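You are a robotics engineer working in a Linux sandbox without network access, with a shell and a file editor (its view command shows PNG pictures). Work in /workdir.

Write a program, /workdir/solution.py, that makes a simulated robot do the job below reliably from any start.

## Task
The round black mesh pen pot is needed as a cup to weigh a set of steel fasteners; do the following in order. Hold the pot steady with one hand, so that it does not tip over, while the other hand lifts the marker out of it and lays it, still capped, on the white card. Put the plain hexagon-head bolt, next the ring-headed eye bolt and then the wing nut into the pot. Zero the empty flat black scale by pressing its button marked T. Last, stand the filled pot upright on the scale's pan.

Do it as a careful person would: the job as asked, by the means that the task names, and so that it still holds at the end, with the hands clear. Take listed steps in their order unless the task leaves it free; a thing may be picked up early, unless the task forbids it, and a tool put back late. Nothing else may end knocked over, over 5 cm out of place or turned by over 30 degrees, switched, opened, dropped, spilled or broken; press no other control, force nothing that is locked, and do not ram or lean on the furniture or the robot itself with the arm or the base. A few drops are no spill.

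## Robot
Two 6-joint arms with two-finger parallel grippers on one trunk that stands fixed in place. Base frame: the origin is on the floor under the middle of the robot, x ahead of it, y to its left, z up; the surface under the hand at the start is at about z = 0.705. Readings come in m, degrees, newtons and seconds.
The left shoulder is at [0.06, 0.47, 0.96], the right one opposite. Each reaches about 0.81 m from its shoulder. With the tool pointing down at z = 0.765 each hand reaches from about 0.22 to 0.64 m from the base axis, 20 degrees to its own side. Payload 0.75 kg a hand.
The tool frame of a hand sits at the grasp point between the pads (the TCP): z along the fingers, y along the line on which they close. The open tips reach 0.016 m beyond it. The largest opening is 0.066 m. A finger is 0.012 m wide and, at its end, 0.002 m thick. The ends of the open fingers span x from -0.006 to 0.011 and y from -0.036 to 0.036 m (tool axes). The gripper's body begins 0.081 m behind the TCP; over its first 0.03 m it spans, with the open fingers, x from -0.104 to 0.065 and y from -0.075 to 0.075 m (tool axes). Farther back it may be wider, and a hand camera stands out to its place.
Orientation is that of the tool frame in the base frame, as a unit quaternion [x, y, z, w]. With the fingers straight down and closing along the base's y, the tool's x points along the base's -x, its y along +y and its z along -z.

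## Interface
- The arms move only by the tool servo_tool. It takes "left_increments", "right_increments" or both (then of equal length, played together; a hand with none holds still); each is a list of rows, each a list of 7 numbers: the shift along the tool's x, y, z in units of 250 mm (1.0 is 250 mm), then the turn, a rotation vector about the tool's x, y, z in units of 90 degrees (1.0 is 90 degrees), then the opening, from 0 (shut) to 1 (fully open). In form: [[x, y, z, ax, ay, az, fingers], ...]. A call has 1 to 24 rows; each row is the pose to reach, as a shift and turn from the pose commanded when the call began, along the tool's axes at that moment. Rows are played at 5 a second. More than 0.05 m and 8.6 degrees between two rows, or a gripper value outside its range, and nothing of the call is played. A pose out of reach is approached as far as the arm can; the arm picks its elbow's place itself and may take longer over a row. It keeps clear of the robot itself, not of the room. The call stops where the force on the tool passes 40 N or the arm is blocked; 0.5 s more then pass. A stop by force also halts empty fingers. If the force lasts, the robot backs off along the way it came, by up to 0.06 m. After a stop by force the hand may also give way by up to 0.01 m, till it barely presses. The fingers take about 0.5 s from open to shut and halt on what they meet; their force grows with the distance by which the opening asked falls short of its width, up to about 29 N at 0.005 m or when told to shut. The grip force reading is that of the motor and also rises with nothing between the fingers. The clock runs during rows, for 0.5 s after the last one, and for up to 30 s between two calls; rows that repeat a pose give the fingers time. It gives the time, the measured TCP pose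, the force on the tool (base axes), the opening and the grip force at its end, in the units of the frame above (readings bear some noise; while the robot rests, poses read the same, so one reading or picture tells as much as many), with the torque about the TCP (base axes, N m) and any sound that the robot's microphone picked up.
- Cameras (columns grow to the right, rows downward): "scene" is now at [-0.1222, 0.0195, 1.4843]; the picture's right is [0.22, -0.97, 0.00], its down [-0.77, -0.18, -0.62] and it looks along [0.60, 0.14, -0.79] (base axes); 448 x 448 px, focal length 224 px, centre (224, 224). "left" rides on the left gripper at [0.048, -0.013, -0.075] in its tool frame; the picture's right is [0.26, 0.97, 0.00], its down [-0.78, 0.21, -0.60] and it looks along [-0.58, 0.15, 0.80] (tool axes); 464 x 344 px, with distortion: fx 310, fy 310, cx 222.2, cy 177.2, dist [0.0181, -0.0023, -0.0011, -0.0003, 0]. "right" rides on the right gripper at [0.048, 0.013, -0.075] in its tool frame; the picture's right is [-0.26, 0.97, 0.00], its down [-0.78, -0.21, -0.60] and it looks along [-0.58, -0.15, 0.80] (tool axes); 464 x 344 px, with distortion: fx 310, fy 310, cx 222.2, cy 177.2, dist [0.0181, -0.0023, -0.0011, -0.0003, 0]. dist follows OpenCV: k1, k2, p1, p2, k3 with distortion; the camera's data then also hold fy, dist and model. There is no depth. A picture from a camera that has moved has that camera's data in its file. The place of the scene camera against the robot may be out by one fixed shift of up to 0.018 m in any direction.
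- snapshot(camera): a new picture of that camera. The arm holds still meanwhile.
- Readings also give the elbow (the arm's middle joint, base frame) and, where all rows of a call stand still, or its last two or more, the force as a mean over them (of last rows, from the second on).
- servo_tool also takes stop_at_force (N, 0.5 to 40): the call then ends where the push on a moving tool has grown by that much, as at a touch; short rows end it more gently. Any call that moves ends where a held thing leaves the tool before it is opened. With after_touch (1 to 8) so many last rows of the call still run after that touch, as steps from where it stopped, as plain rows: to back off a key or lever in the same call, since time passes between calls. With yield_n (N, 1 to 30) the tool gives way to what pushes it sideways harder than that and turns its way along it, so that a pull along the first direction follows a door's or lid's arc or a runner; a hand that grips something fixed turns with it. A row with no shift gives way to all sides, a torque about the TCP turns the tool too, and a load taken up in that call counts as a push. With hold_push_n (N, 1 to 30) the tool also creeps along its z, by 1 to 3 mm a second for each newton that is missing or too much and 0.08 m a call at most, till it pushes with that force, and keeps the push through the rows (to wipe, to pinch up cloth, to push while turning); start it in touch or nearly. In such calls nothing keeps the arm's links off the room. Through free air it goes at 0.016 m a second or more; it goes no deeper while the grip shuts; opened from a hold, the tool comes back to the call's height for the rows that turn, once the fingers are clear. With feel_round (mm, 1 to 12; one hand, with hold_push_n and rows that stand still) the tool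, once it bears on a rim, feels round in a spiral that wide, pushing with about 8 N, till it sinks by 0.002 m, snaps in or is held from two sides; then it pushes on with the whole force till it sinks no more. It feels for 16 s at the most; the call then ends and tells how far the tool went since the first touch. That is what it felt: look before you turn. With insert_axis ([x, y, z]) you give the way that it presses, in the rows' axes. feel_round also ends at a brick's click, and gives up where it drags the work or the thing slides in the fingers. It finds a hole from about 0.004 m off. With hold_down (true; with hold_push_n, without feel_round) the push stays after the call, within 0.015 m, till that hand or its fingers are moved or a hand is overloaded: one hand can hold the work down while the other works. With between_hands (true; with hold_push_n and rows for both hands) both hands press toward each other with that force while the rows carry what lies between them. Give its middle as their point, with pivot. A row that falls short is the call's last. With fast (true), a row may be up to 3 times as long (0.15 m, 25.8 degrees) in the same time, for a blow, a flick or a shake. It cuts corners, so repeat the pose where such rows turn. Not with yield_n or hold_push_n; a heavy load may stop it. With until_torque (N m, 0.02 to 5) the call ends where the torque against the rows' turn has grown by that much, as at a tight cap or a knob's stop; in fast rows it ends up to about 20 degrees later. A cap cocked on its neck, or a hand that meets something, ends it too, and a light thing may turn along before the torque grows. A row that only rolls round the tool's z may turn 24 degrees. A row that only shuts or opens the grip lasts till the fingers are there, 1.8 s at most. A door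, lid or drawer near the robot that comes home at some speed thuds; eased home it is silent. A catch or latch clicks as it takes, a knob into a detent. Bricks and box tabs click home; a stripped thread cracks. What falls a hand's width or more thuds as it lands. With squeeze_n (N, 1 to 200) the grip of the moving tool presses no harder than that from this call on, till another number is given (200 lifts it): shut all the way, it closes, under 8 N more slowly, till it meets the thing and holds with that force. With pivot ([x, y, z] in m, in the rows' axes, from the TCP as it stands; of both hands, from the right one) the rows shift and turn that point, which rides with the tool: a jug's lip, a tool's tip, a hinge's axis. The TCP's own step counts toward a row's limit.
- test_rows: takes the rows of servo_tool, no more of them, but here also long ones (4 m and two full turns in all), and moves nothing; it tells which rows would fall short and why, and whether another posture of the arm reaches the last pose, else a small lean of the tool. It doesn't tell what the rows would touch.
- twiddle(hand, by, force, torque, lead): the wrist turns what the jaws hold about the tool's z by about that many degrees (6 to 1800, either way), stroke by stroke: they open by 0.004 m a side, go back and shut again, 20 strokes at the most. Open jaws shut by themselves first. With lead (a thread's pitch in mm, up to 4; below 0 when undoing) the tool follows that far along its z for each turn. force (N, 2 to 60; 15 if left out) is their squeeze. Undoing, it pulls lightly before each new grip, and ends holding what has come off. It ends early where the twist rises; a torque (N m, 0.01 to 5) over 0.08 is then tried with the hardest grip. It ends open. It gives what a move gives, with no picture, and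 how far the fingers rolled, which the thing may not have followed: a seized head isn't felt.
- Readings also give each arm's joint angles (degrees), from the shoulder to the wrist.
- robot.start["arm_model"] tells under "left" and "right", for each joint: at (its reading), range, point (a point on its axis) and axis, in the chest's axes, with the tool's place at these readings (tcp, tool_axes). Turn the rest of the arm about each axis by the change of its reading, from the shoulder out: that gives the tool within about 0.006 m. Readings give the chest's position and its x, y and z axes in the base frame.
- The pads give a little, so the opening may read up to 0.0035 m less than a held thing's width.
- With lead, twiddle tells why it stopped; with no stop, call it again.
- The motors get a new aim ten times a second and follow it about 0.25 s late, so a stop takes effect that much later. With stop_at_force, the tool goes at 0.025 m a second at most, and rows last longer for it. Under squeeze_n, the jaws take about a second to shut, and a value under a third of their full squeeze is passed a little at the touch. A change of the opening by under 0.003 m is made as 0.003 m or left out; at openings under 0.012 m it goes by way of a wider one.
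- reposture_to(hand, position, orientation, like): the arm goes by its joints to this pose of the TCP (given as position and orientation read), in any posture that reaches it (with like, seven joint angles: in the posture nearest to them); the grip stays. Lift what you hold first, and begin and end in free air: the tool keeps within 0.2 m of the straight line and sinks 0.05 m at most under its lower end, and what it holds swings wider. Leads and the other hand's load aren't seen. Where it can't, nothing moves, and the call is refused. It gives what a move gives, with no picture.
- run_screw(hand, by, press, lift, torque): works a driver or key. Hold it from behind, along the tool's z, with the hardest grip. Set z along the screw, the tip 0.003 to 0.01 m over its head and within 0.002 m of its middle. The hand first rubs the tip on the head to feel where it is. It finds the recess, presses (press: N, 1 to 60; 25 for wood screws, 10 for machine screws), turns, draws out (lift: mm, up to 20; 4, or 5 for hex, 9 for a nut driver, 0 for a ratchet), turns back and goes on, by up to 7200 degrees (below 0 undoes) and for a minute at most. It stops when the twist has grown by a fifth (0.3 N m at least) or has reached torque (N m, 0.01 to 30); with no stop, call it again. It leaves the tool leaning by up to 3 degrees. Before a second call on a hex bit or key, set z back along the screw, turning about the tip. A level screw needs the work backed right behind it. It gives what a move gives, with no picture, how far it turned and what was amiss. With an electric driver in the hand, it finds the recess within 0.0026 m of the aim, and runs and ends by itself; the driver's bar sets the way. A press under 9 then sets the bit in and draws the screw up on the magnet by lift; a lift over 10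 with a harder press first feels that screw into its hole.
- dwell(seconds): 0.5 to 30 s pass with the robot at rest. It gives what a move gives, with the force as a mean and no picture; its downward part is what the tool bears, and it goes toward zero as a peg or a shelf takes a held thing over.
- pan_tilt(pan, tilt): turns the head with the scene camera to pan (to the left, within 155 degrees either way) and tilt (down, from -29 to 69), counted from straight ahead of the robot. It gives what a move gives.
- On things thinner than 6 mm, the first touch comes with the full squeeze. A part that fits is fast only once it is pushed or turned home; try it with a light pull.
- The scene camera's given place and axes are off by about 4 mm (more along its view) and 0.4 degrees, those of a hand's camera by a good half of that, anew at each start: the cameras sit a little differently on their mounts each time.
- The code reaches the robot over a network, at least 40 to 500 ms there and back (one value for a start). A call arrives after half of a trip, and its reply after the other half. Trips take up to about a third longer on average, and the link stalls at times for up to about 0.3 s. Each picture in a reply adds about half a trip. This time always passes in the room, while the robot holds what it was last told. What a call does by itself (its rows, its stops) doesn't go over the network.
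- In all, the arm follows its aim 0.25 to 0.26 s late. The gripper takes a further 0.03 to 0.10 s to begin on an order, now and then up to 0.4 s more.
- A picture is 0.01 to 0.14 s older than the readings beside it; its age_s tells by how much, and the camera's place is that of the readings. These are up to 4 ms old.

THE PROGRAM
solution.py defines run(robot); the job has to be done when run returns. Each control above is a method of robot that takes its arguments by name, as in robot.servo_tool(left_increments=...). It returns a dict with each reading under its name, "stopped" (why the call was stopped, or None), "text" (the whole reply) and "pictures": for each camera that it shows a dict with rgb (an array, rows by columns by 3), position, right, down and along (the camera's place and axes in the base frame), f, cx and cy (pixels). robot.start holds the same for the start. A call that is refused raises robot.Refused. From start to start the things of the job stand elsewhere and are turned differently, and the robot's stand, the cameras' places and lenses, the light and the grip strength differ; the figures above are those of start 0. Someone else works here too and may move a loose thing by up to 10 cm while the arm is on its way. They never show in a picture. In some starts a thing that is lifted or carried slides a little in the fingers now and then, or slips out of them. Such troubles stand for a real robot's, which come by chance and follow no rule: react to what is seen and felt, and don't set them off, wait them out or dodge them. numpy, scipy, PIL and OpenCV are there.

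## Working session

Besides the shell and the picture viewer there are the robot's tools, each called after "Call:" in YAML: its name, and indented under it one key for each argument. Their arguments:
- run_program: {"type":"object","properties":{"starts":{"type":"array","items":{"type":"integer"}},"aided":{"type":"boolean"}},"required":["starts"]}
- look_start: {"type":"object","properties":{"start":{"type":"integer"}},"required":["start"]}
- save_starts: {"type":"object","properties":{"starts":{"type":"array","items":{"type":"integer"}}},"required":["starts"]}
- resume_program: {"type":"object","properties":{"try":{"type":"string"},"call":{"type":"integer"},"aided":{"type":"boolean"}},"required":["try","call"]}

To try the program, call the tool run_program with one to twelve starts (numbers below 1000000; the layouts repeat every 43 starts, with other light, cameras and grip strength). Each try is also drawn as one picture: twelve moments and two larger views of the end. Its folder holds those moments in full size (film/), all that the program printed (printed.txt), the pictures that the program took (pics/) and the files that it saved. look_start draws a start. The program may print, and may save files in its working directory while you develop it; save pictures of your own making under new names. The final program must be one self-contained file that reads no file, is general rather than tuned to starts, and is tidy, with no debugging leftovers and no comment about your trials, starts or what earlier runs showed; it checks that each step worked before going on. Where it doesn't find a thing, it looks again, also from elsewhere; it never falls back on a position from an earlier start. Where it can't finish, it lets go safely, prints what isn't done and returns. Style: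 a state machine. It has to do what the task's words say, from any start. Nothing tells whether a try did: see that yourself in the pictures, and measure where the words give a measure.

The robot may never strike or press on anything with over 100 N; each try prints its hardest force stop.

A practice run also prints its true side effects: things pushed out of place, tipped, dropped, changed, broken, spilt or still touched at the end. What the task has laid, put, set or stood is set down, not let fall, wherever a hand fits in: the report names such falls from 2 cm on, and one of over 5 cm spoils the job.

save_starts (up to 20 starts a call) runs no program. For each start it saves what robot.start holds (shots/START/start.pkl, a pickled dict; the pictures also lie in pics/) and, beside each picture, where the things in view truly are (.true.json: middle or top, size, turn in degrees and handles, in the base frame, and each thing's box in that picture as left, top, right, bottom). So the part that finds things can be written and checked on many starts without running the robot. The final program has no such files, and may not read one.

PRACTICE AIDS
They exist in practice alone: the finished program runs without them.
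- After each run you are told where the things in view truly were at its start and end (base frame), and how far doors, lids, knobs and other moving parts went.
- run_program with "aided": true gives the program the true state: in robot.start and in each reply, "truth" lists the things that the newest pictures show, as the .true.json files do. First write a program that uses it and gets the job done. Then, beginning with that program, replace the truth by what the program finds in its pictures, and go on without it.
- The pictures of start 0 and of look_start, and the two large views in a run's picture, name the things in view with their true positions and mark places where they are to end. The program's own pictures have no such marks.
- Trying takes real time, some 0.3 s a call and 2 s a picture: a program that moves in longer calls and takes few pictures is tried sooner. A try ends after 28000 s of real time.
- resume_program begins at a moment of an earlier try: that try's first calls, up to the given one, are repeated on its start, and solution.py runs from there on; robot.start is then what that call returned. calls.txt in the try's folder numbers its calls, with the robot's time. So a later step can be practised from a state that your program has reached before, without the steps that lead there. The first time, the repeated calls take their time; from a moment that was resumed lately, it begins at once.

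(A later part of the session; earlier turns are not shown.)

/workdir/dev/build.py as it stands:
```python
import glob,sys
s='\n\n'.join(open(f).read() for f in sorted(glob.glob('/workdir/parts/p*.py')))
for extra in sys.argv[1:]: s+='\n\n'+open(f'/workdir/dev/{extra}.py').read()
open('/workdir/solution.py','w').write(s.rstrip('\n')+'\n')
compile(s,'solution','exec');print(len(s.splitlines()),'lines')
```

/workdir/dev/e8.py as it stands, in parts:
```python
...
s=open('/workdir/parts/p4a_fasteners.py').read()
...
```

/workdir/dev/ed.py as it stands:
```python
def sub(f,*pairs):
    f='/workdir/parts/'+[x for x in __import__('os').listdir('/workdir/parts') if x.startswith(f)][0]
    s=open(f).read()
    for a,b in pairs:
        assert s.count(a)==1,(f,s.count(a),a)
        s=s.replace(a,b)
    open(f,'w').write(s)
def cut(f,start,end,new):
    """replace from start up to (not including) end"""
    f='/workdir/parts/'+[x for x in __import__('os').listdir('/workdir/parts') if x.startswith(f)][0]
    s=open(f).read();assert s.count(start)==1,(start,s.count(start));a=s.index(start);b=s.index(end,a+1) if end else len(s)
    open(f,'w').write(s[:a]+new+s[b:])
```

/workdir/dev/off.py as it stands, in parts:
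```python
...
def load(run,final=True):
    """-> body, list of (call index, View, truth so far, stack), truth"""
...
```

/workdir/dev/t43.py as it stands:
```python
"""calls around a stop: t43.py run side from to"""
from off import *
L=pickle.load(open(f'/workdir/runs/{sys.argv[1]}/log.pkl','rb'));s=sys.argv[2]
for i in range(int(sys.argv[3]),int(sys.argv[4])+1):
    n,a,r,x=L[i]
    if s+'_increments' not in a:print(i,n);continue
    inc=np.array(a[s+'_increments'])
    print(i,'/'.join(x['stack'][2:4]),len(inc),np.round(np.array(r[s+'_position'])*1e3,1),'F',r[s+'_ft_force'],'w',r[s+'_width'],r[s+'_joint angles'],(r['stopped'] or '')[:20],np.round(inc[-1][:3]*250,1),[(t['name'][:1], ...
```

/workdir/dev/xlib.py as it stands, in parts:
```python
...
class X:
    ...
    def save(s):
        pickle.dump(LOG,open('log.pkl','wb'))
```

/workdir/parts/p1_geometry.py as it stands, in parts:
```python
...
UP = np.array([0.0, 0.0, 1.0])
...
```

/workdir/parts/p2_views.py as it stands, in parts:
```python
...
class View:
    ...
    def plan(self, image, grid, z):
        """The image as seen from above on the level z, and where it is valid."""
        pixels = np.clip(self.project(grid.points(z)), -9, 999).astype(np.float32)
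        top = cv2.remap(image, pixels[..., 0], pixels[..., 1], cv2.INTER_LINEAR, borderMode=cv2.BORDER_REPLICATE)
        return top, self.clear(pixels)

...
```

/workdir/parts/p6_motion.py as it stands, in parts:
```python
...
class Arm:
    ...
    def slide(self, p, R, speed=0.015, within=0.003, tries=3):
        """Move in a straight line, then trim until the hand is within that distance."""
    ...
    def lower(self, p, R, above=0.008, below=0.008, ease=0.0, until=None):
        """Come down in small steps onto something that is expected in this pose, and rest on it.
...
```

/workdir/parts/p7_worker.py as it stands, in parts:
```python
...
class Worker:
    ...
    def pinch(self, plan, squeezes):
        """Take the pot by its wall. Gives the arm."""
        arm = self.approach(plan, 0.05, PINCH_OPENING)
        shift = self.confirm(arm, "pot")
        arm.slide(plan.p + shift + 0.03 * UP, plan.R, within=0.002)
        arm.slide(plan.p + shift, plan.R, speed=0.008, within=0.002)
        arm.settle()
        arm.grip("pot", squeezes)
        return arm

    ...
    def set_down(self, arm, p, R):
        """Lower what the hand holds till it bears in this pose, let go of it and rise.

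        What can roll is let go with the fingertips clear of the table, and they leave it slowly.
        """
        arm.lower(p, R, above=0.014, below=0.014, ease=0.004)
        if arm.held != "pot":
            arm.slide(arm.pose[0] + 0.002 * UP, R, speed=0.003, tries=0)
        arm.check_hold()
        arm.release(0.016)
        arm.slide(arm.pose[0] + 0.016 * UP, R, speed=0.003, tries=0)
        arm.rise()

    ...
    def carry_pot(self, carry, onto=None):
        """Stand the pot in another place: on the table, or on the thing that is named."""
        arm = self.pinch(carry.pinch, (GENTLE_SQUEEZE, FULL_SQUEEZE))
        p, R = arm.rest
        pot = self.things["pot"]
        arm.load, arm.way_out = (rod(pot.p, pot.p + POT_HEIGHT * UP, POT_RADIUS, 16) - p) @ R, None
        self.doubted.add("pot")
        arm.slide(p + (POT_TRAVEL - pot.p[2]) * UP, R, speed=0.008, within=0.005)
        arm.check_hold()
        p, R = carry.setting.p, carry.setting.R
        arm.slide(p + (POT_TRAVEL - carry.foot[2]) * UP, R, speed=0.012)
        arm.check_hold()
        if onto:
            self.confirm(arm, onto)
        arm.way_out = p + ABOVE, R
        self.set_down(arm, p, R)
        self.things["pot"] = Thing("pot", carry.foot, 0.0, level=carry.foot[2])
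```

```bash
cd /workdir/dev; python3 t43.py 023_start263 left 290 326 "pen pot" | cut -c1-260
```

```text
290 route/go 23 [482.4  17.9 891.2] F [-13.5, 11.9, 1.5] w 0.066 [42.1, 36.9, 0.0, 75.8, 27.2, 34.9, 104.9]  [-159.9   89.3  -65.7] [('p', [0.503, 0.004, 0.754], 0)]
291 snapshot
292 route/go 6 [472.6  -4.9 874.8] F [-17.6, 17.5, -2.1] w 0.0278 [45.3, 49.3, 0.0, 50.6, 13.4, 61.1, 138.1]  [13.1 16.5 23.2] [('p', [0.503, 0.004, 0.754], 0)]
293 approach/pinch 6 [467.5  -2.2 828.8] F [4.6, -4.0, 4.8] w 0.0278 [45.5, 51.9, 0.0, 54.4, 13.9, 56.1, 136.8]  [-23.7   8.9  43.9] [('p', [0.503, 0.004, 0.754], 0)]
294 approach/pinch 3 [466.4  -2.3 828. ] F [-3.5, 4.6, -1.2] w 0.0278 [45.6, 51.9, 0.0, 54.4, 13.8, 56.2, 137.0]  [ 4.8 -0.5 -8.9] [('p', [0.503, 0.004, 0.754], 0)]
295 approach/pinch 3 [465.8  -1.8 826.3] F [17.4, -16.4, -2.6] w 0.0278 [45.6, 51.9, 0.0, 54.8, 13.9, 55.9, 137.0]  [ 4.9 -1.4 -9.4] [('p', [0.503, 0.004, 0.754], 0)]
296 approach/pinch 3 [466.8  -2.7 836.4] F [16.2, -16.0, -4.8] w 0.0278 [45.7, 50.5, 0.0, 55.6, 13.9, 55.4, 137.0]  [  5.9  -1.8 -10.4] [('p', [0.503, 0.004, 0.754], 0)]
297 snapshot
298 pinch/carry_pot 6 [464.3   0.4 805.1] F [-7.7, 7.2, 4.9] w 0.0278 [45.7, 53.5, 0.0, 55.6, 13.9, 54.4, 136.4]  [-25.6   7.5  47.9] [('p', [0.503, 0.004, 0.754], 0)]
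299 pinch/carry_pot 3 [465.3  -2.9 806.3] F [8.4, -7.9, -0.8] w 0.0278 [45.7, 53.5, 0.0, 55.6, 14.7, 53.4, 135.6]  [  9.4  -2.9 -11.3] [('p', [0.503, 0.004, 0.754], 0)]
300 pinch/carry_pot 3 [466.1  -3.6 808. ] F [11.9, -12.2, -4.1] w 0.0278 [45.7, 53.5, 0.0, 55.3, 14.5, 53.7, 136.0]  [  6.1  -2.3 -10.4] [('p', [0.503, 0.004, 0.754], 0)]
301 pinch/carry_pot 3 [466.5  -3.9 813.2] F [-1.3, 2.0, -7.9] w 0.0278 [45.7, 53.3, 0.0, 54.7, 14.3, 54.4, 136.2]  [ 5.  -1.7 -9.4] [('p', [0.503, 0.004, 0.754], 0)]
302 pinch/carry_pot 11 [465.8  -2.6 778.1] F [5.9, -4.9, 5.8] w 0.028 [45.8, 55.9, 0.0, 56.6, 14.7, 49.7, 135.4]  [-36.   10.7  60.1] [('p', [0.503, 0.004, 0.754], 0)]
303 pinch/carry_pot 4 [463.6  -3.3 777.3] F [11.8, -12.0, -1.5] w 0.0278 [45.8, 55.9, 0.0, 56.8, 15.3, 49.7, 135.0]  [  7.8  -2.3 -12. ] [('p', [0.502, 0.005, 0.754], 0)]
304 pinch/carry_pot 4 [463.1  -1.5 776.8] F [6.8, -8.6, -5.9] w 0.0278 [45.7, 55.9, 0.0, 56.8, 15.3, 50.2, 134.8]  [ 5.7 -3.4 -9.7] [('p', [0.501, 0.007, 0.754], 0)]
305 pinch/carry_pot 4 [466.2  -3.7 784.7] F [16.6, -18.4, -6.0] w 0.0278 [45.7, 55.3, 0.0, 56.7, 15.3, 49.9, 134.4]  [ 7.2 -3.6 -9.6] [('p', [0.501, 0.007, 0.754], 0)]
306 pinch/carry_pot 5 [464.8  -1.5 774.3] F [-16.8, 16.9, 4.1] w 0.028 [45.6, 56.4, 0.0, 56.3, 15.2, 50.3, 134.4]  [-20.8   7.9  28.6] [('p', [0.501, 0.007, 0.754], 0)]
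307 grip/pinch 4 [465.8  -1.1 772.6] F [9.3, -8.5, 6.6] w 0.0088 [45.6, 56.8, 0.0, 55.8, 15.1, 50.5, 134.9]  [-0.  0.  0.] [('p', [0.498, 0.011, 0.754], 0)]
308 grip/pinch 4 [465.9  -1.1 772.6] F [8.3, -7.8, 5.8] w 0.0088 [45.6, 56.8, 0.0, 55.9, 15.1, 50.4, 134.9]  [ 0. -0.  0.] [('p', [0.498, 0.011, 0.754], 1)]
309 grip/pinch 4 [465.5  -0.7 772.4] F [-9.7, 8.9, 3.6] w 0.014 [45.6, 56.8, 0.0, 55.8, 15.1, 50.6, 134.9]  [0. 0. 0.] [('p', [0.498, 0.011, 0.754], 0)]
310 grip/pinch 4 [465.1  -1.1 772.5] F [-12.3, 11.8, 4.1] w 0.0084 [45.5, 56.9, 0.0, 55.7, 15.4, 50.8, 134.9]  [ 0. -0.  0.] [('p', [0.498, 0.011, 0.755], 2)]
311 carry_pot/weigh_pot 8 [459.9   6.6 787. ] F [7.0, -6.0, -9.7] w 0.0042 [45.5, 55.1, 0.0, 55.7, 14.0, 55.1, 136.4]  [ 16.3  -1.7 -42.4] [('p', [0.496, 0.012, 0.769], 8)]
312 carry_pot/weigh_pot 6 [464.6   0.5 811.5] F [8.3, -9.8, -8.7] w 0.0042 [45.5, 53.3, 0.0, 54.7, 14.1, 55.8, 137.0]  [ 14.4  -3.7 -21.5] [('p', [0.501, 0.005, 0.794], 10)]
313 carry_pot/weigh_pot 3 [465.3  -1.  818.9] F [13.9, -12.5, -8.3] w 0.0042 [45.5, 52.6, 0.0, 54.7, 14.2, 55.8, 136.9]  [ 3.1 -0.6 -4.7] [('p', [0.501, 0.004, 0.802], 10)]
314 carry_pot/weigh_pot 18 [398.2 170.9 843.2] F [13.8, -10.4, -7.1] w 0.0032 [34.7, 20.5, 0.0, 109.7, 27.8, 35.4, 110.2]  [-165.2   42.4  -83.2] [('p', [0.438, 0.173, 0.826], 17)]
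315 carry_pot/weigh_pot 5 [396.6 174.7 828.4] F [-13.4, 7.0, -0.3] w 0.0032 [34.3, 22.6, 0.0, 109.3, 27.3, 36.0, 110.4]  [-15.1   4.6  23.7] [('p', [0.436, 0.177, 0.81], 16)]
316 carry_pot/weigh_pot 3 [399.1 173.7 830.2] F [-4.9, 1.9, -5.0] w 0.0032 [34.3, 22.6, 0.0, 108.9, 27.2, 36.0, 110.9]  [ 7.4 -4.  -8.5] [('p', [0.438, 0.176, 0.812], 16)]
317 carry_pot/weigh_pot 3 [399.3 172.9 830.8] F [2.6, -1.1, -9.0] w 0.0032 [34.3, 22.6, 0.0, 108.7, 27.5, 36.1, 110.8]  [ 4.2 -1.3 -4.8] [('p', [0.438, 0.175, 0.813], 16)]
318 snapshot
319 lower/set_down 5 [398.3 172.3 817.7] F [-5.0, 4.0, 3.5] w 0.0032 [34.3, 24.5, 0.0, 108.7, 28.6, 35.1, 109.1]  [-13.3   5.   25.3] [('p', [0.438, 0.174, 0.799], 16)]
320 lower/set_down 4 [400.5 170.6 818.1] F [4.7, -3.2, -3.5] w 0.0032 [34.3, 24.5, 0.0, 108.7, 29.3, 34.5, 108.2]  [ 5.4 -3.1 -8. ] [('p', [0.44, 0.173, 0.8], 16)]
321 lower/set_down 4 [399.5 171.8 808.5] F [2.7, -3.1, 4.2] w 0.0032 [34.3, 25.5, 0.0, 109.5, 30.7, 32.6, 106.4]  [-12.2   5.3  17.5] [('p', [0.439, 0.174, 0.791], 16)]
322 lower/set_down 3 [398.9 171.8 798.9] F [-5.5, 3.6, 3.6] w 0.0032 [34.5, 26.8, 0.0, 109.6, 31.2, 31.4, 106.3]  [-4.1  1.3  8.6] [('p', [0.439, 0.175, 0.781], 16)]
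323 lower/set_down 3 [397.8 169.2 796.2] F [-7.6, 4.7, 13.0] w 0.0036 [34.5, 27.3, 0.0, 109.6, 33.1, 31.2, 104.2]  [-3.8  0.8  8.5] [('p', [0.438, 0.171, 0.78], 15)]
324 lower/set_down 3 [401.  168.9 794.8] F [-5.5, 2.2, 12.9] w 0.0036 [34.6, 27.5, 0.0, 109.6, 32.8, 30.1, 104.3]  [-2.3 -2.5  2.3] [('p', [0.441, 0.172, 0.78], 15)]
325 recover/carefully 4 [401.2 168.9 794.8] F [-5.0, 2.4, 13.5] w 0.0036 [34.6, 27.5, 0.0, 109.6, 32.8, 30.0, 104.3]  [0. 0. 0.] [('p', [0.442, 0.172, 0.78], 15)]
326 put_back/recover 18 [468.3   6.9 800.7] F [-20.0, 18.9, 0.0] w 0.0036 [44.8, 54.4, 0.0, 54.6, 14.3, 56.0, 136.3]  [173.2 -48.7  47.8] [('p', [0.505, 0.011, 0.784], 11)]
```

```bash
cd /workdir/dev; python3 - <<'E'
from ed import *
sub('p7',("arm.slide(plan.p + shift, plan.R, speed=0.008, within=0.002)","arm.slide(plan.p + shift, plan.R, speed=0.008, within=0.006, tries=1)"),
 ("arm.lower(p, R, above=0.014, below=0.014, ease=0.004)","arm.lower(p, R, above=0.014, below=0.022, ease=0.004)"),
 ("        p, R = carry.setting.p, carry.setting.R\n","        p, R = carry.setting.p + (p - carry.pinch.p)[2] * UP, carry.setting.R\n"))
E
cat > t46.py <<'E'
"""pot tilt and grip width while carried"""
from off import *
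for d in sum([sorted(glob.glob('/workdir/runs/%s_*'%b)) for b in sys.argv[1:]],[]):
    try:L=pickle.load(open(d+'/log.pkl','rb'))
    except Exception: continue
    out=[];cur=None
    for n,k,r,x in L:
        if x and 'carry_pot' in x['stack']:
            side='left' if 'left_increments' in k else 'right' if 'right_increments' in k else None
            if cur is None:cur=[];out.append(cur)
            for t in r.get('truth',[]):
                if t['name']=='pen pot' and side:cur.append((t.get('tilt',0),r[side+'_width'],'grip' in x['stack']))
        else: cur=None
    print(d[-12:],[(max([c[0] for c in cur],default=-1),round(1e3*([c[1] for c in cur if c[2]] or [0])[-1],1),round(1e3*min([c[1] for c in cur],default=0),1)) for cur in out])
E
python3 t46.py 019 020 022 023 017; cd ..; python3 dev/build.py harness
```

```text
019_start125 []
019_start126 [(14, 2.9, 2.7), (14, 0.0, 28.1), (17, 5.4, 4.1)]
019_start128 [(1, 4.0, 4.0), (1, 2.0, 2.0)]
019_start129 [(1, 2.1, 2.1), (1, 3.9, 3.9)]
019_start131 [(2, 2.1, 2.1), (2, 4.6, 4.6)]
019_start134 []
020_start125 [(3, 2.4, 2.4)]
022_start217 [(5, 8.1, 7.8)]
022_start219 [(3, 2.4, 2.4)]
022_start220 [(2, 5.6, 5.4)]
023_start217 [(2, 9.0, 8.3)]
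023_start231 [(6, 3.8, 3.4)]
023_start236 [(1, 4.0, 4.0), (3, 3.6, 3.6)]
023_start253 [(2, 2.3, 2.1)]
023_start262 [(6, 2.8, 2.2)]
023_start263 [(2, 6.2, 6.0), (17, 8.4, 3.2), (5, 6.4, 6.2), (4, 4.4, 4.2), (3, 3.4, 2.0)]
017_start106 [(0, 0.0, 28.1), (2, 3.9, 3.5), (4, 2.7, 2.7)]
017_start109 [(0, 0.0, 28.1), (4, 4.0, 4.0), (3, 5.0, 5.0)]
017_start112 [(0, 0.0, 28.0), (2, 3.8, 3.8), (2, 2.4, 2.4)]
017_start115 [(0, 0.0, 28.1), (2, 2.2, 2.2), (3, 4.6, 4.6)]
017_start116 [(0, 0.0, 27.9), (5, 4.4, 4.1), (10, 6.8, 0.0), (2, 3.7, 3.7)]
017_start118 [(0, 0.0, 28.1), (2, 2.6, 2.6), (3, 3.6, 3.6)]
2404 lines
```

Call:
run_program:
  starts: [301,302,303,304,305,306,307,308,309,310,311,312]

```text
start 301: the program ran to its end; ended at 529 s after 245 calls; force stops 0; side effects: none; picture: runs/024_start301/film.png
truly, at the start (base frame, m): pen pot middle [0.45, 0.05, 0.754], turned -90.0 degrees; marker middle [0.439, 0.05, 0.768], turned -180.0 degrees; test card middle [0.244, 0.064, 0.706], turned -74.0 degrees; bolt middle [0.324, -0.207, 0.714], turned 158.0 degrees; eye bolt middle [0.39, -0.109, 0.709], turned 131.0 degrees; wing nut middle [0.51, 0.132, 0.715], turned -87.0 degrees; parts scale tare button middle [0.334, 0.225, 0.724], slid to -0.0 (shut 0.0, open 0.002); parts scale pan top [0.438, 0.28, 0.723], turned -90.0 degrees; marker cap middle [0.419, 0.05, 0.816], turned -180.0 degrees; scanner power key middle [0.498, -0.211, 0.775], slid to -0.0 (shut 0.0, open 0.002); scanner scan key middle [0.538, -0.211, 0.775], slid to -0.0 (shut 0.0, open 0.002); parts scale middle [0.42, 0.28, 0.714], turned -90.0 degrees; red scanner panel middle [0.62, -0.251, 0.755], turned -90.0 degrees; battery latch middle [0.705, -0.206, 0.811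], turned to 0.0 degrees (shut 0.0, open 90.0)
truly, at the end (base frame, m): pen pot middle [0.434, 0.28, 0.772], turned -93.0 degrees; marker middle [0.25, 0.069, 0.716], turned 16.0 degrees; test card middle [0.247, 0.063, 0.706], turned -74.0 degrees; eye bolt middle [0.435, 0.289, 0.758], turned 10.0 degrees; parts scale tare button middle [0.334, 0.225, 0.724], slid to -0.0 (shut 0.0, open 0.002); parts scale middle [0.42, 0.28, 0.714], turned -90.0 degrees; scanner power key middle [0.498, -0.211, 0.775], slid to -0.0 (shut 0.0, open 0.002); scanner scan key middle [0.538, -0.211, 0.775], slid to -0.0 (shut 0.0, open 0.002); lens shutter middle [0.607, -0.376, 0.742], slid to 0.0 (shut 0.0, open 0.034)
truly, parts that move: parts scale tare button slides from 0 (shut) to 2 (open) mm: -0 at the start, -0 to 2 on the way, -0 at the end; scanner power key slides from 0 (shut) to 2 (open) mm: -0 at the start, -0 to -0 on the way, -0 at the end; scanner scan key slides from 0 (shut) to 2 (open) mm: -0 at the start, -0 to -0 on the way, -0 at the end; battery latch turns from 0 (shut) to 90 (open) degrees: 0 at the start, 0 to 0 on the way, 0 at the end; laptop space key slides from 0 (shut) to 2 (open) mm: -0 at the start, -0 to -0 on the way, -0 at the end; laptop lid turns from 0 (shut) to 110 (open) degrees: 110.2 at the start, 110.2 to 110.2 on the way, 110.2 at the end; laptop enter key slides from 0 (shut) to 2 (open) mm: -0 at the start, -0 to -0 on the way, -0 at the end; lens shutter slides from 0 (shut) to 34 (open) mm: 0 at the start, 0 to 0 on the way, 0 at the end
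PICK_FASTENER: the eye bolt is not seen in its place
The job is done.
calls 246 pics 55 cpu 53 moves 0

start 302: the program ran to its end; ended at 502 s after 241 calls; force stops 0; side effects: none; picture: runs/024_start302/film.png
truly, at the start (base frame, m): pen pot middle [0.495, 0.071, 0.754], turned -45.0 degrees; test card middle [0.267, -0.021, 0.706], turned 102.0 degrees; bolt middle [0.457, -0.196, 0.714], turned 160.0 degrees; eye bolt middle [0.425, -0.109, 0.709], turned -158.0 degrees; wing nut middle [0.59, 0.139, 0.715], turned -121.0 degrees; parts scale pan top [0.324, 0.225, 0.723], turned -45.0 degrees; parts scale middle [0.311, 0.212, 0.714], turned -45.0 degrees; laptop enter key middle [0.482, 0.497, 0.738], slid to -0.0 (shut 0.0, open 0.002); laptop middle [0.385, 0.553, 0.725], turned -42.0 degrees
truly, at the end (base frame, m): pen pot middle [0.32, 0.229, 0.772], turned -39.0 degrees; marker middle [0.263, -0.016, 0.716], turned -166.0 degrees; test card middle [0.269, -0.02, 0.706], turned 102.0 degrees; bolt middle [0.329, 0.221, 0.755], turned -61.0 degrees; eye bolt middle [0.322, 0.229, 0.754], turned -112.0 degrees; wing nut middle [0.302, 0.217, 0.736], turned 105.0 degrees; parts scale tare button middle [0.289, 0.113, 0.724], slid to -0.0 (shut 0.0, open 0.002); parts scale pan top [0.324, 0.225, 0.723], turned -45.0 degrees; laptop space key middle [0.355, 0.561, 0.738], slid to -0.0 (shut 0.0, open 0.002); laptop middle [0.385, 0.553, 0.725], turned -42.0 degrees; laptop lid middle [0.533, 0.671, 0.872], turned to 110.2 degrees (shut 0.0, open 110.0); parts scale middle [0.311, 0.212, 0.714], turned -45.0 degrees
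truly, parts that move: laptop enter key slides from 0 (shut) to 2 (open) mm: -0 at the start, -0 to -0 on the way, -0 at the end; laptop space key slides from 0 (shut) to 2 (open) mm: -0 at the start, -0 to -0 on the way, -0 at the end; laptop lid turns from 0 (shut) to 110 (open) degrees: 110.2 at the start, 110.2 to 110.2 on the way, 110.2 at the end; parts scale tare button slides from 0 (shut) to 2 (open) mm: -0 at the start, -0 to 2 on the way, -0 at the end; scanner power key slides from 0 (shut) to 2 (open) mm: -0 at the start, -0 to -0 on the way, -0 at the end; scanner scan key slides from 0 (shut) to 2 (open) mm: -0 at the start, -0 to -0 on the way, -0 at the end; battery latch turns from 0 (shut) to 90 (open) degrees: 0 at the start, 0 to 0 on the way, 0 at the end
PICK_FASTENER: the eye bolt is not seen in its place
The job is done.
calls 242 pics 50 cpu 43 moves 0

start 303: the program ran to its end; ended at 525 s after 246 calls; force stops 0; side effects: none; picture: runs/024_start303/film.png
truly, at the start (base frame, m): pen pot middle [0.5, -0.1, 0.754], turned -90.0 degrees; marker middle [0.489, -0.1, 0.768], turned -180.0 degrees; test card middle [0.276, -0.151, 0.706], turned 128.0 degrees; bolt middle [0.354, -0.318, 0.714], turned -115.0 degrees; eye bolt middle [0.536, -0.202, 0.709], turned -21.0 degrees; wing nut middle [0.674, -0.153, 0.715], turned 83.0 degrees; parts scale tare button middle [0.384, 0.075, 0.724], slid to -0.0 (shut 0.0, open 0.002); parts scale pan top [0.488, 0.13, 0.723], turned -90.0 degrees; marker cap middle [0.469, -0.1, 0.816], turned -180.0 degrees; scanner power key middle [0.548, -0.361, 0.775], slid to -0.0 (shut 0.0, open 0.002); parts scale middle [0.47, 0.13, 0.714], turned -90.0 degrees; scanner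 scan key middle [0.588, -0.361, 0.775], slid to -0.0 (shut 0.0, open 0.002); red scanner panel middle [0.67, -0.401, 0.755], turned -90.0 degrees
truly, at the end (base frame, m): pen pot middle [0.496, 0.127, 0.772], turned -100.0 degrees; marker middle [0.273, -0.157, 0.716], turned 5.0 degrees; test card middle [0.281, -0.148, 0.706], turned 129.0 degrees; bolt middle [0.498, 0.121, 0.734], turned 60.0 degrees; eye bolt middle [0.504, 0.127, 0.762], turned -22.0 degrees; wing nut middle [0.48, 0.141, 0.736], turned -99.0 degrees; parts scale tare button middle [0.384, 0.075, 0.724], slid to -0.0 (shut 0.0, open 0.002); parts scale pan top [0.488, 0.13, 0.723], turned -90.0 degrees; scanner power key middle [0.548, -0.361, 0.775], slid to -0.0 (shut 0.0, open 0.002); scanner scan key middle [0.588, -0.361, 0.775], slid to -0.0 (shut 0.0, open 0.002)
truly, parts that move: parts scale tare button slides from 0 (shut) to 2 (open) mm: -0 at the start, -0 to 2 on the way, -0 at the end; scanner power key slides from 0 (shut) to 2 (open) mm: -0 at the start, -0 to -0 on the way, -0 at the end; scanner scan key slides from 0 (shut) to 2 (open) mm: -0 at the start, -0 to -0 on the way, -0 at the end; laptop space key slides from 0 (shut) to 2 (open) mm: -0 at the start, -0 to -0 on the way, -0 at the end; laptop enter key slides from 0 (shut) to 2 (open) mm: -0 at the start, -0 to -0 on the way, -0 at the end; laptop power key slides from 0 (shut) to 2 (open) mm: -0 at the start, -0 to -0 on the way, -0 at the end; battery latch turns from 0 (shut) to 90 (open) degrees: 0 at the start, 0 to 0 on the way, 0 at the end
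ZERO_SCALE: the button did not click
The job is done.
calls 247 pics 50 cpu 50 moves 0

start 304: the program ran to its end; ended at 680 s after 297 calls; force stops 0; side effects: none; picture: runs/024_start304/film.png
truly, at the start (base frame, m): pen pot middle [0.495, 0.071, 0.754], turned -45.0 degrees; marker middle [0.487, 0.063, 0.768], turned -135.0 degrees; test card middle [0.309, -0.087, 0.706], turned -59.0 degrees; bolt middle [0.402, 0.008, 0.714], turned 76.0 degrees; eye bolt middle [0.481, -0.045, 0.709], turned -75.0 degrees; wing nut middle [0.584, 0.167, 0.715], turned 39.0 degrees; parts scale pan top [0.324, 0.225, 0.723], turned -45.0 degrees; marker cap middle [0.473, 0.049, 0.816], turned -135.0 degrees; parts scale middle [0.311, 0.212, 0.714], turned -45.0 degrees; laptop enter key middle [0.483, 0.496, 0.738], slid to -0.0 (shut 0.0, open 0.002); laptop middle [0.386, 0.553, 0.725], turned -42.0 degrees; laptop space key middle [0.355, 0.561, 0.738], slid to -0.0 (shut 0.0, open 0.002); laptop power key middle [0.614, 0.495, 0.738], slid to -0.0 (shut 0.0, open 0.002); laptop lid middle [0.533, 0.671, 0.872], turned to 110.2 degrees (shut 0.0, open 110.0); scanner power key middle [0.713, -0.08, 0.775], slid to -0.0 (shut 0.0, open 0.002)
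truly, at the end (base frame, m): pen pot middle [0.322, 0.222, 0.772], turned -69.0 degrees; marker middle [0.314, -0.075, 0.716], turned 31.0 degrees; test card middle [0.31, -0.088, 0.706], turned -59.0 degrees; bolt middle [0.317, 0.22, 0.735], turned -145.0 degrees; eye bolt middle [0.323, 0.223, 0.753], turned -42.0 degrees; wing nut middle [0.311, 0.24, 0.74], turned -66.0 degrees; parts scale tare button middle [0.289, 0.112, 0.724], slid to -0.0 (shut 0.0, open 0.002); parts scale pan top [0.324, 0.225, 0.723], turned -45.0 degrees; laptop space key middle [0.355, 0.561, 0.738], slid to -0.0 (shut 0.0, open 0.002); laptop middle [0.386, 0.553, 0.725], turned -42.0 degrees; laptop enter key middle [0.483, 0.496, 0.738], slid to -0.0 (shut 0.0, open 0.002); laptop lid middle [0.533, 0.671, 0.872], turned to 110.2 degrees (shut 0.0, open 110.0); parts scale middle [0.311, 0.212, 0.714], turned -45.0 degrees
truly, parts that move: laptop enter key slides from 0 (shut) to 2 (open) mm: -0 at the start, -0 to -0 on the way, -0 at the end; laptop space key slides from 0 (shut) to 2 (open) mm: -0 at the start, -0 to -0 on the way, -0 at the end; laptop power key slides from 0 (shut) to 2 (open) mm: -0 at the start, -0 to -0 on the way, -0 at the end; laptop lid turns from 0 (shut) to 110 (open) degrees: 110.2 at the start, 110.2 to 110.2 on the way, 110.2 at the end; scanner power key slides from 0 (shut) to 2 (open) mm: -0 at the start, -0 to -0 on the way, -0 at the end; parts scale tare button slides from 0 (shut) to 2 (open) mm: -0 at the start, -0 to 2 on the way, -0 at the end; scanner scan key slides from 0 (shut) to 2 (open) mm: -0 at the start, -0 to -0 on the way, -0 at the end; battery latch turns from 0 (shut) to 90 (open) degrees: 0 at the start, 0 to 0 on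 the way, 0 at the end
WEIGH_POT: the left arm has stopped: stopped in row 4 (left hand): the held thing left the tool; the commanded pose is now the measured one
The job is done.
calls 298 pics 58 cpu 64 moves 1

start 305: the program ran to its end; ended at 535 s after 234 calls; force stops 0; side effects: none; picture: runs/024_start305/film.png
truly, at the start (base frame, m): pen pot middle [0.495, 0.071, 0.754], turned -45.0 degrees; marker middle [0.487, 0.063, 0.768], turned -135.0 degrees; test card middle [0.36, 0.009, 0.706], turned 121.0 degrees; bolt middle [0.502, -0.167, 0.714], turned -59.0 degrees; eye bolt middle [0.603, -0.105, 0.709], turned -87.0 degrees; wing nut middle [0.63, 0.196, 0.715], turned -122.0 degrees; parts scale pan top [0.324, 0.225, 0.723], turned -45.0 degrees; marker cap middle [0.473, 0.049, 0.816], turned -135.0 degrees; parts scale middle [0.311, 0.212, 0.714], turned -45.0 degrees
truly, at the end (base frame, m): pen pot middle [0.326, 0.224, 0.772], turned -41.0 degrees; marker middle [0.352, 0.008, 0.716], turned -145.0 degrees; test card middle [0.361, 0.008, 0.706], turned 121.0 degrees; bolt middle [0.33, 0.23, 0.736], turned 115.0 degrees; eye bolt middle [0.327, 0.223, 0.754], turned 72.0 degrees; parts scale tare button middle [0.289, 0.112, 0.724], slid to -0.0 (shut 0.0, open 0.002); parts scale pan top [0.324, 0.225, 0.723], turned -45.0 degrees; laptop space key middle [0.355, 0.561, 0.738], slid to -0.0 (shut 0.0, open 0.002); laptop middle [0.386, 0.553, 0.725], turned -42.0 degrees; laptop lid middle [0.533, 0.671, 0.872], turned to 110.2 degrees (shut 0.0, open 110.0); parts scale middle [0.311, 0.212, 0.714], turned -45.0 degrees
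truly, parts that move: laptop space key slides from 0 (shut) to 2 (open) mm: -0 at the start, -0 to -0 on the way, -0 at the end; laptop enter key slides from 0 (shut) to 2 (open) mm: -0 at the start, -0 to -0 on the way, -0 at the end; laptop lid turns from 0 (shut) to 110 (open) degrees: 110.2 at the start, 110.2 to 110.2 on the way, 110.2 at the end; parts scale tare button slides from 0 (shut) to 2 (open) mm: -0 at the start, -0 to 2 on the way, -0 at the end; scanner power key slides from 0 (shut) to 2 (open) mm: -0 at the start, -0 to -0 on the way, -0 at the end; scanner scan key slides from 0 (shut) to 2 (open) mm: -0 at the start, -0 to -0 on the way, -0 at the end; battery latch turns from 0 (shut) to 90 (open) degrees: 0 at the start, 0 to 0 on the way, 0 at the end; laptop power key slides from 0 (shut) to 2 (open) mm: -0 at the start, -0 to -0 on the way, -0 at the end
The job is done.
calls 235 pics 46 cpu 41 moves 0

start 306: the program ran to its end; ended at 528 s after 243 calls; force stops 0; side effects: none; picture: runs/024_start306/film.png
truly, at the start (base frame, m): pen pot middle [0.45, -0.05, 0.754], turned -90.0 degrees; marker middle [0.439, -0.05, 0.768], turned -180.0 degrees; test card middle [0.258, 0.015, 0.706], turned -90.0 degrees; bolt middle [0.272, -0.291, 0.714], turned -174.0 degrees; eye bolt middle [0.428, -0.15, 0.709], turned 19.0 degrees; wing nut middle [0.619, -0.105, 0.715], turned -55.0 degrees; parts scale tare button middle [0.334, 0.125, 0.724], slid to -0.0 (shut 0.0, open 0.002); parts scale pan top [0.438, 0.18, 0.723], turned -90.0 degrees; marker cap middle [0.419, -0.05, 0.816], turned -180.0 degrees; parts scale middle [0.42, 0.18, 0.714], turned -90.0 degrees; scanner power key middle [0.498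, -0.311, 0.775], slid to -0.0 (shut 0.0, open 0.002); scanner scan key middle [0.538, -0.311, 0.775], slid to -0.0 (shut 0.0, open 0.002)
truly, at the end (base frame, m): pen pot middle [0.437, 0.178, 0.772], turned -94.0 degrees; marker middle [0.267, 0.005, 0.716], turned -14.0 degrees; test card middle [0.259, 0.013, 0.706], turned -89.0 degrees; parts scale tare button middle [0.334, 0.125, 0.724], slid to -0.0 (shut 0.0, open 0.002); lens shutter middle [0.607, -0.476, 0.742], slid to 0.0 (shut 0.0, open 0.034); parts scale middle [0.42, 0.18, 0.714], turned -90.0 degrees; red scanner panel middle [0.62, -0.351, 0.755], turned -90.0 degrees
truly, parts that move: parts scale tare button slides from 0 (shut) to 2 (open) mm: -0 at the start, -0 to 2 on the way, -0 at the end; scanner power key slides from 0 (shut) to 2 (open) mm: -0 at the start, -0 to -0 on the way, -0 at the end; scanner scan key slides from 0 (shut) to 2 (open) mm: -0 at the start, -0 to -0 on the way, -0 at the end; laptop space key slides from 0 (shut) to 2 (open) mm: -0 at the start, -0 to -0 on the way, -0 at the end; laptop lid turns from 0 (shut) to 110 (open) degrees: 110.2 at the start, 110.2 to 110.2 on the way, 110.2 at the end; battery latch turns from 0 (shut) to 90 (open) degrees: 0 at the start, 0 to 0 on the way, 0 at the end; lens shutter slides from 0 (shut) to 34 (open) mm: 0 at the start, 0 to 0 on the way, 0 at the end
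The job is done.
calls 244 pics 53 cpu 55 moves 0

start 307: the program ran to its end; ended at 495 s after 230 calls; force stops 0; side effects: none; picture: runs/024_start307/film.png
truly, at the start (base frame, m): pen pot middle [0.45, -0.05, 0.754], turned -90.0 degrees; test card middle [0.244, -0.031, 0.706], turned 149.0 degrees; eye bolt middle [0.525, -0.173, 0.709], turned -122.0 degrees; wing nut middle [0.517, 0.02, 0.715], turned 148.0 degrees; parts scale tare button middle [0.334, 0.125, 0.724], slid to -0.0 (shut 0.0, open 0.002); parts scale pan top [0.438, 0.18, 0.723], turned -90.0 degrees; scanner power key middle [0.498, -0.311, 0.775], slid to -0.0 (shut 0.0, open 0.002); scanner scan key middle [0.538, -0.311, 0.775], slid to -0.0 (shut 0.0, open 0.002); parts scale middle [0.42, 0.18, 0.714], turned -90.0 degrees
truly, at the end (base frame, m): pen pot middle [0.442, 0.177, 0.772], turned -90.0 degrees; marker middle [0.241, -0.031, 0.716], turned 59.0 degrees; test card middle [0.241, -0.037, 0.706], turned 148.0 degrees; bolt middle [0.437, 0.186, 0.735], turned 23.0 degrees; eye bolt middle [0.445, 0.184, 0.756], turned -31.0 degrees; wing nut middle [0.443, 0.162, 0.733], turned 6.0 degrees; parts scale tare button middle [0.334, 0.125, 0.724], slid to -0.0 (shut 0.0, open 0.002); parts scale pan top [0.438, 0.18, 0.723], turned -90.0 degrees; lens shutter middle [0.607, -0.476, 0.742], slid to 0.0 (shut 0.0, open 0.034); parts scale middle [0.42, 0.18, 0.714], turned -90.0 degrees; red scanner panel middle [0.62, -0.351, 0.755], turned -90.0 degrees
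truly, parts that move: parts scale tare button slides from 0 (shut) to 2 (open) mm: -0 at the start, -0 to 2 on the way, -0 at the end; scanner power key slides from 0 (shut) to 2 (open) mm: -0 at the start, -0 to -0 on the way, -0 at the end; scanner scan key slides from 0 (shut) to 2 (open) mm: -0 at the start, -0 to -0 on the way, -0 at the end; battery latch turns from 0 (shut) to 90 (open) degrees: 0 at the start, 0 to 0 on the way, 0 at the end; laptop space key slides from 0 (shut) to 2 (open) mm: -0 at the start, -0 to -0 on the way, -0 at the end; laptop lid turns from 0 (shut) to 110 (open) degrees: 110.2 at the start, 110.2 to 110.2 on the way, 110.2 at the end; laptop power key slides from 0 (shut) to 2 (open) mm: -0 at the start, -0 to -0 on the way, -0 at the end; lens shutter slides from 0 (shut) to 34 (open) mm: 0 at the start, 0 to 0 on the way, 0 at the end
The job is done.
calls 231 pics 45 cpu 46 moves 0

start 308: the program ran to its end; ended at 478 s after 230 calls; force stops 0; side effects: none; picture: runs/024_start308/film.png
truly, at the start (base frame, m): pen pot middle [0.495, 0.071, 0.754], turned -45.0 degrees; marker middle [0.487, 0.063, 0.768], turned -135.0 degrees; test card middle [0.31, -0.066, 0.706], turned -123.0 degrees; bolt middle [0.445, -0.083, 0.714], turned -6.0 degrees; eye bolt middle [0.623, -0.186, 0.709], turned -86.0 degrees; wing nut middle [0.534, 0.207, 0.715], turned -48.0 degrees; parts scale pan top [0.324, 0.225, 0.723], turned -45.0 degrees; marker cap middle [0.473, 0.049, 0.816], turned -135.0 degrees; parts scale middle [0.311, 0.212, 0.714], turned -45.0 degrees; scanner power key middle [0.714, -0.08, 0.775], slid to -0.0 (shut 0.0, open 0.002); laptop enter key middle [0.482, 0.497, 0.738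], slid to -0.0 (shut 0.0, open 0.002)
truly, at the end (base frame, m): pen pot middle [0.319, 0.227, 0.772], turned -50.0 degrees; marker middle [0.306, -0.053, 0.716], turned 162.0 degrees; test card middle [0.315, -0.065, 0.706], turned -122.0 degrees; bolt middle [0.331, 0.226, 0.734], turned 73.0 degrees; eye bolt middle [0.319, 0.227, 0.753], turned 10.0 degrees; wing nut middle [0.294, 0.222, 0.745], turned -80.0 degrees; parts scale tare button middle [0.289, 0.112, 0.724], slid to -0.0 (shut 0.0, open 0.002); parts scale pan top [0.324, 0.225, 0.723], turned -45.0 degrees; laptop space key middle [0.355, 0.561, 0.738], slid to -0.0 (shut 0.0, open 0.002); laptop middle [0.385, 0.553, 0.725], turned -42.0 degrees; laptop enter key middle [0.482, 0.497, 0.738], slid to -0.0 (shut 0.0, open 0.002); laptop lid middle [0.533, 0.671, 0.872], turned to 110.2 degrees (shut 0.0, open 110.0); parts scale middle [0.311, 0.212, 0.714], turned -45.0 degrees
truly, parts that move: scanner power key slides from 0 (shut) to 2 (open) mm: -0 at the start, -0 to -0 on the way, -0 at the end; laptop enter key slides from 0 (shut) to 2 (open) mm: -0 at the start, -0 to -0 on the way, -0 at the end; laptop space key slides from 0 (shut) to 2 (open) mm: -0 at the start, -0 to -0 on the way, -0 at the end; laptop lid turns from 0 (shut) to 110 (open) degrees: 110.2 at the start, 110.2 to 110.2 on the way, 110.2 at the end; parts scale tare button slides from 0 (shut) to 2 (open) mm: -0 at the start, -0 to 2 on the way, -0 at the end; scanner scan key slides from 0 (shut) to 2 (open) mm: -0 at the start, -0 to -0 on the way, -0 at the end; battery latch turns from 0 (shut) to 90 (open) degrees: 0 at the start, 0 to 0 on the way, 0 at the end; laptop escape key slides from 0 (shut) to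 2 (open) mm: -0 at the start, -0 to -0 on the way, -0 at the end
The job is done.
calls 231 pics 46 cpu 44 moves 0

start 309: the program ran to its end; ended at 589 s after 234 calls; force stops 0; side effects: none; picture: runs/024_start309/film.png
truly, at the start (base frame, m): pen pot middle [0.45, 0.05, 0.754], turned -90.0 degrees; marker middle [0.439, 0.05, 0.768], turned -180.0 degrees; test card middle [0.243, 0.065, 0.706], turned 103.0 degrees; bolt middle [0.336, 0.069, 0.714], turned -63.0 degrees; eye bolt middle [0.37, -0.173, 0.709], turned -70.0 degrees; parts scale pan top [0.438, 0.28, 0.723], turned -90.0 degrees; marker cap middle [0.419, 0.05, 0.816], turned -180.0 degrees; scanner power key middle [0.498, -0.211, 0.775], slid to -0.0 (shut 0.0, open 0.002); scanner scan key middle [0.538, -0.211, 0.775], slid to -0.0 (shut 0.0, open 0.002); parts scale middle [0.42, 0.28, 0.714], turned -90.0 degrees; battery latch middle [0.705, -0.206, 0.811], turned to 0.0 degrees (shut 0.0, open 90.0); red scanner panel middle [0.62, -0.251, 0.755], turned -90.0 degrees
truly, at the end (base frame, m): pen pot middle [0.437, 0.278, 0.772], turned -95.0 degrees; marker middle [0.244, 0.075, 0.716], turned 15.0 degrees; test card middle [0.249, 0.067, 0.706], turned 103.0 degrees; eye bolt middle [0.437, 0.278, 0.753], turned 116.0 degrees; parts scale tare button middle [0.334, 0.225, 0.724], slid to -0.0 (shut 0.0, open 0.002); parts scale middle [0.42, 0.28, 0.714], turned -90.0 degrees; scanner power key middle [0.498, -0.211, 0.775], slid to -0.0 (shut 0.0, open 0.002); lens shutter middle [0.607, -0.376, 0.742], slid to 0.0 (shut 0.0, open 0.034)
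truly, parts that move: scanner power key slides from 0 (shut) to 2 (open) mm: -0 at the start, -0 to -0 on the way, -0 at the end; scanner scan key slides from 0 (shut) to 2 (open) mm: -0 at the start, -0 to -0 on the way, -0 at the end; battery latch turns from 0 (shut) to 90 (open) degrees: 0 at the start, 0 to 0 on the way, 0 at the end; parts scale tare button slides from 0 (shut) to 2 (open) mm: -0 at the start, -0 to 2 on the way, -0 at the end; laptop space key slides from 0 (shut) to 2 (open) mm: -0 at the start, -0 to -0 on the way, -0 at the end; laptop enter key slides from 0 (shut) to 2 (open) mm: -0 at the start, -0 to -0 on the way, -0 at the end; laptop lid turns from 0 (shut) to 110 (open) degrees: 110.2 at the start, 110.2 to 110.3 on the way, 110.3 at the end; laptop power key slides from 0 (shut) to 2 (open) mm: -0 at the start, -0 to -0 on the way, -0 at the end
The job is done.
calls 235 pics 46 cpu 55 moves 0

start 310: the program ran to its end; ended at 598 s after 267 calls; force stops 0; side effects: none; picture: runs/024_start310/film.png
truly, at the start (base frame, m): pen pot middle [0.45, -0.05, 0.754], turned -90.0 degrees; marker middle [0.439, -0.05, 0.768], turned -180.0 degrees; test card middle [0.273, 0.011, 0.706], turned 85.0 degrees; bolt middle [0.295, -0.119, 0.714], turned 72.0 degrees; eye bolt middle [0.399, -0.202, 0.709], turned -25.0 degrees; parts scale pan top [0.438, 0.18, 0.723], turned -90.0 degrees; parts scale middle [0.42, 0.18, 0.714], turned -90.0 degrees; marker cap middle [0.419, -0.05, 0.816], turned -180.0 degrees; scanner power key middle [0.498, -0.311, 0.775], slid to -0.0 (shut 0.0, open 0.002); scanner scan key middle [0.538, -0.311, 0.775], slid to -0.0 (shut 0.0, open 0.002); battery latch middle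 [0.705, -0.306, 0.811], turned to 0.0 degrees (shut 0.0, open 90.0); red scanner panel middle [0.62, -0.351, 0.755], turned -90.0 degrees; laptop enter key middle [0.742, 0.26, 0.738], slid to -0.0 (shut 0.0, open 0.002)
truly, at the end (base frame, m): pen pot middle [0.437, 0.178, 0.772], turned -99.0 degrees; marker middle [0.269, 0.001, 0.716], turned -21.0 degrees; test card middle [0.271, 0.011, 0.706], turned 85.0 degrees; parts scale tare button middle [0.334, 0.125, 0.724], slid to -0.0 (shut 0.0, open 0.002); parts scale middle [0.42, 0.18, 0.714], turned -90.0 degrees; lens shutter middle [0.607, -0.476, 0.742], slid to 0.0 (shut 0.0, open 0.034)
truly, parts that move: scanner power key slides from 0 (shut) to 2 (open) mm: -0 at the start, -0 to -0 on the way, -0 at the end; scanner scan key slides from 0 (shut) to 2 (open) mm: -0 at the start, -0 to -0 on the way, -0 at the end; battery latch turns from 0 (shut) to 90 (open) degrees: 0 at the start, 0 to 0 on the way, 0 at the end; laptop enter key slides from 0 (shut) to 2 (open) mm: -0 at the start, -0 to -0 on the way, -0 at the end; laptop space key slides from 0 (shut) to 2 (open) mm: -0 at the start, -0 to -0 on the way, -0 at the end; parts scale tare button slides from 0 (shut) to 2 (open) mm: -0 at the start, -0 to 2 on the way, -0 at the end; laptop lid turns from 0 (shut) to 110 (open) degrees: 110.2 at the start, 110.2 to 110.2 on the way, 110.2 at the end; lens shutter slides from 0 (shut) to 34 (open) mm: 0 at the start, 0 to 0 on the way, 0 at the end
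INSERT_FASTENER: the pot is not seen in its place
The job is done.
calls 268 pics 58 cpu 85 moves 1

start 311: the program ran to its end; ended at 601 s after 237 calls; force stops 0; side effects: none; picture: runs/024_start311/film.png
truly, at the start (base frame, m): pen pot middle [0.495, 0.071, 0.754], turned -45.0 degrees; marker middle [0.487, 0.063, 0.768], turned -135.0 degrees; test card middle [0.337, -0.015, 0.706], turned -133.0 degrees; bolt middle [0.376, -0.138, 0.714], turned 137.0 degrees; eye bolt middle [0.561, -0.157, 0.709], turned -67.0 degrees; wing nut middle [0.667, 0.157, 0.715], turned 78.0 degrees; parts scale pan top [0.324, 0.225, 0.723], turned -45.0 degrees; marker cap middle [0.473, 0.049, 0.816], turned -135.0 degrees; parts scale middle [0.311, 0.212, 0.714], turned -45.0 degrees; scanner power key middle [0.714, -0.08, 0.775], slid to -0.0 (shut 0.0, open 0.002)
truly, at the end (base frame, m): pen pot middle [0.324, 0.226, 0.772], turned -43.0 degrees; marker middle [0.345, -0.007, 0.718], turned 62.0 degrees; test card middle [0.34, -0.012, 0.706], turned -133.0 degrees; bolt middle [0.339, 0.237, 0.757], turned 58.0 degrees; eye bolt middle [0.324, 0.225, 0.753], turned 82.0 degrees; wing nut middle [0.344, 0.214, 0.737], turned -131.0 degrees; parts scale tare button middle [0.289, 0.112, 0.724], slid to -0.0 (shut 0.0, open 0.002); parts scale pan top [0.324, 0.225, 0.723], turned -45.0 degrees; laptop space key middle [0.355, 0.561, 0.738], slid to -0.0 (shut 0.0, open 0.002); laptop middle [0.385, 0.553, 0.725], turned -42.0 degrees; laptop enter key middle [0.482, 0.497, 0.738], slid to -0.0 (shut 0.0, open 0.002); laptop lid middle [0.533, 0.671, 0.872], turned to 110.2 degrees (shut 0.0, open 110.0); parts scale middle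 [0.311, 0.212, 0.714], turned -45.0 degrees
truly, parts that move: scanner power key slides from 0 (shut) to 2 (open) mm: -0 at the start, -0 to -0 on the way, -0 at the end; laptop space key slides from 0 (shut) to 2 (open) mm: -0 at the start, -0 to -0 on the way, -0 at the end; laptop lid turns from 0 (shut) to 110 (open) degrees: 110.2 at the start, 110.2 to 110.2 on the way, 110.2 at the end; laptop enter key slides from 0 (shut) to 2 (open) mm: -0 at the start, -0 to -0 on the way, -0 at the end; parts scale tare button slides from 0 (shut) to 2 (open) mm: -0 at the start, -0 to 2 on the way, -0 at the end; scanner scan key slides from 0 (shut) to 2 (open) mm: -0 at the start, -0 to -0 on the way, -0 at the end; battery latch turns from 0 (shut) to 90 (open) degrees: 0 at the start, 0 to 0 on the way, 0 at the end; laptop escape key slides from 0 (shut) to 2 (open) mm: -0 at the start, -0 to -0 on the way, -0 at the end
The job is done.
calls 238 pics 46 cpu 43 moves 0

start 312: the program ran to its end; ended at 667 s after 283 calls; force stops 0; side effects: none; picture: runs/024_start312/film.png
truly, at the start (base frame, m): pen pot middle [0.495, 0.071, 0.754], turned -45.0 degrees; marker middle [0.487, 0.063, 0.768], turned -135.0 degrees; test card middle [0.38, -0.03, 0.706], turned 45.0 degrees; bolt middle [0.577, -0.198, 0.714], turned 66.0 degrees; eye bolt middle [0.542, -0.012, 0.709], turned 15.0 degrees; wing nut middle [0.602, 0.253, 0.715], turned 39.0 degrees; parts scale pan top [0.324, 0.225, 0.723], turned -45.0 degrees; marker cap middle [0.473, 0.049, 0.816], turned -135.0 degrees; parts scale middle [0.311, 0.212, 0.714], turned -45.0 degrees; laptop enter key middle [0.482, 0.497, 0.738], slid to -0.0 (shut 0.0, open 0.002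); laptop middle [0.385, 0.553, 0.725], turned -42.0 degrees; laptop space key middle [0.355, 0.561, 0.738], slid to -0.0 (shut 0.0, open 0.002); scanner power key middle [0.714, -0.08, 0.775], slid to -0.0 (shut 0.0, open 0.002)
truly, at the end (base frame, m): pen pot middle [0.323, 0.225, 0.772], turned -39.0 degrees; marker middle [0.372, -0.015, 0.716], turned 151.0 degrees; test card middle [0.385, -0.03, 0.706], turned 45.0 degrees; bolt middle [0.322, 0.227, 0.736], turned 52.0 degrees; eye bolt middle [0.326, 0.228, 0.755], turned -62.0 degrees; wing nut middle [0.325, 0.198, 0.738], turned -7.0 degrees; parts scale pan top [0.324, 0.225, 0.723], turned -45.0 degrees; laptop space key middle [0.355, 0.561, 0.738], slid to -0.0 (shut 0.0, open 0.002); laptop middle [0.385, 0.553, 0.725], turned -42.0 degrees; laptop lid middle [0.533, 0.671, 0.872], turned to 110.2 degrees (shut 0.0, open 110.0); parts scale middle [0.311, 0.212, 0.714], turned -45.0 degrees
truly, parts that move: laptop enter key slides from 0 (shut) to 2 (open) mm: -0 at the start, -0 to -0 on the way, -0 at the end; laptop space key slides from 0 (shut) to 2 (open) mm: -0 at the start, -0 to -0 on the way, -0 at the end; scanner power key slides from 0 (shut) to 2 (open) mm: -0 at the start, -0 to -0 on the way, -0 at the end; laptop lid turns from 0 (shut) to 110 (open) degrees: 110.2 at the start, 110.2 to 110.2 on the way, 110.2 at the end; parts scale tare button slides from 0 (shut) to 2 (open) mm: -0 at the start, -0 to 2 on the way, -0 at the end; battery latch turns from 0 (shut) to 90 (open) degrees: 0 at the start, 0 to 0 on the way, 0 at the end; scanner scan key slides from 0 (shut) to 2 (open) mm: -0 at the start, -0 to -0 on the way, -0 at the end; laptop escape key slides from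 0 (shut) to 2 (open) mm: -0 at the start, -0 to -0 on the way, -0 at the end
PICK_FASTENER: the left hand did not get hold of the wing nut
The job is done.
calls 284 pics 61 cpu 58 moves 0
```

```bash
cd /workdir/dev; cat > endpics.py <<'E'
"""last-but-one and last pictures of each run of a batch, cropped"""
import sys,glob,json,numpy as np
from PIL import Image,ImageDraw
tiles=[]
for d in sorted(glob.glob('/workdir/runs/%s_*'%sys.argv[1])):
    ps=sorted(glob.glob(d+'/pics/*.png'))
    ps=[p for p in ps if 'scene' not in p]
    for p in ps[-2:]:
        im=Image.open(p).convert('RGB');ImageDraw.Draw(im).text((4,4),d.split('_')[-1]+' '+p.split('/')[-1],fill=(255,255,0));tiles.append(im)
a,b=int(sys.argv[2]),int(sys.argv[3]);tiles=tiles[2*a:2*b]
W,H=tiles[0].size;n=4
S=Image.new('RGB',(W*n,H*((len(tiles)+n-1)//n)))
for i,t in enumerate(tiles):S.paste(t,(i%n*W,i//n*H))
S.save('/workdir/dev/s.png');print(S.size)
E
ls ../runs/024_start306/pics | tail -5; python3 endpics.py 024 0 6
```

```text
263_left.png
277_left.json
277_left.png
279_left.json
279_left.png
(1856, 1032)
```

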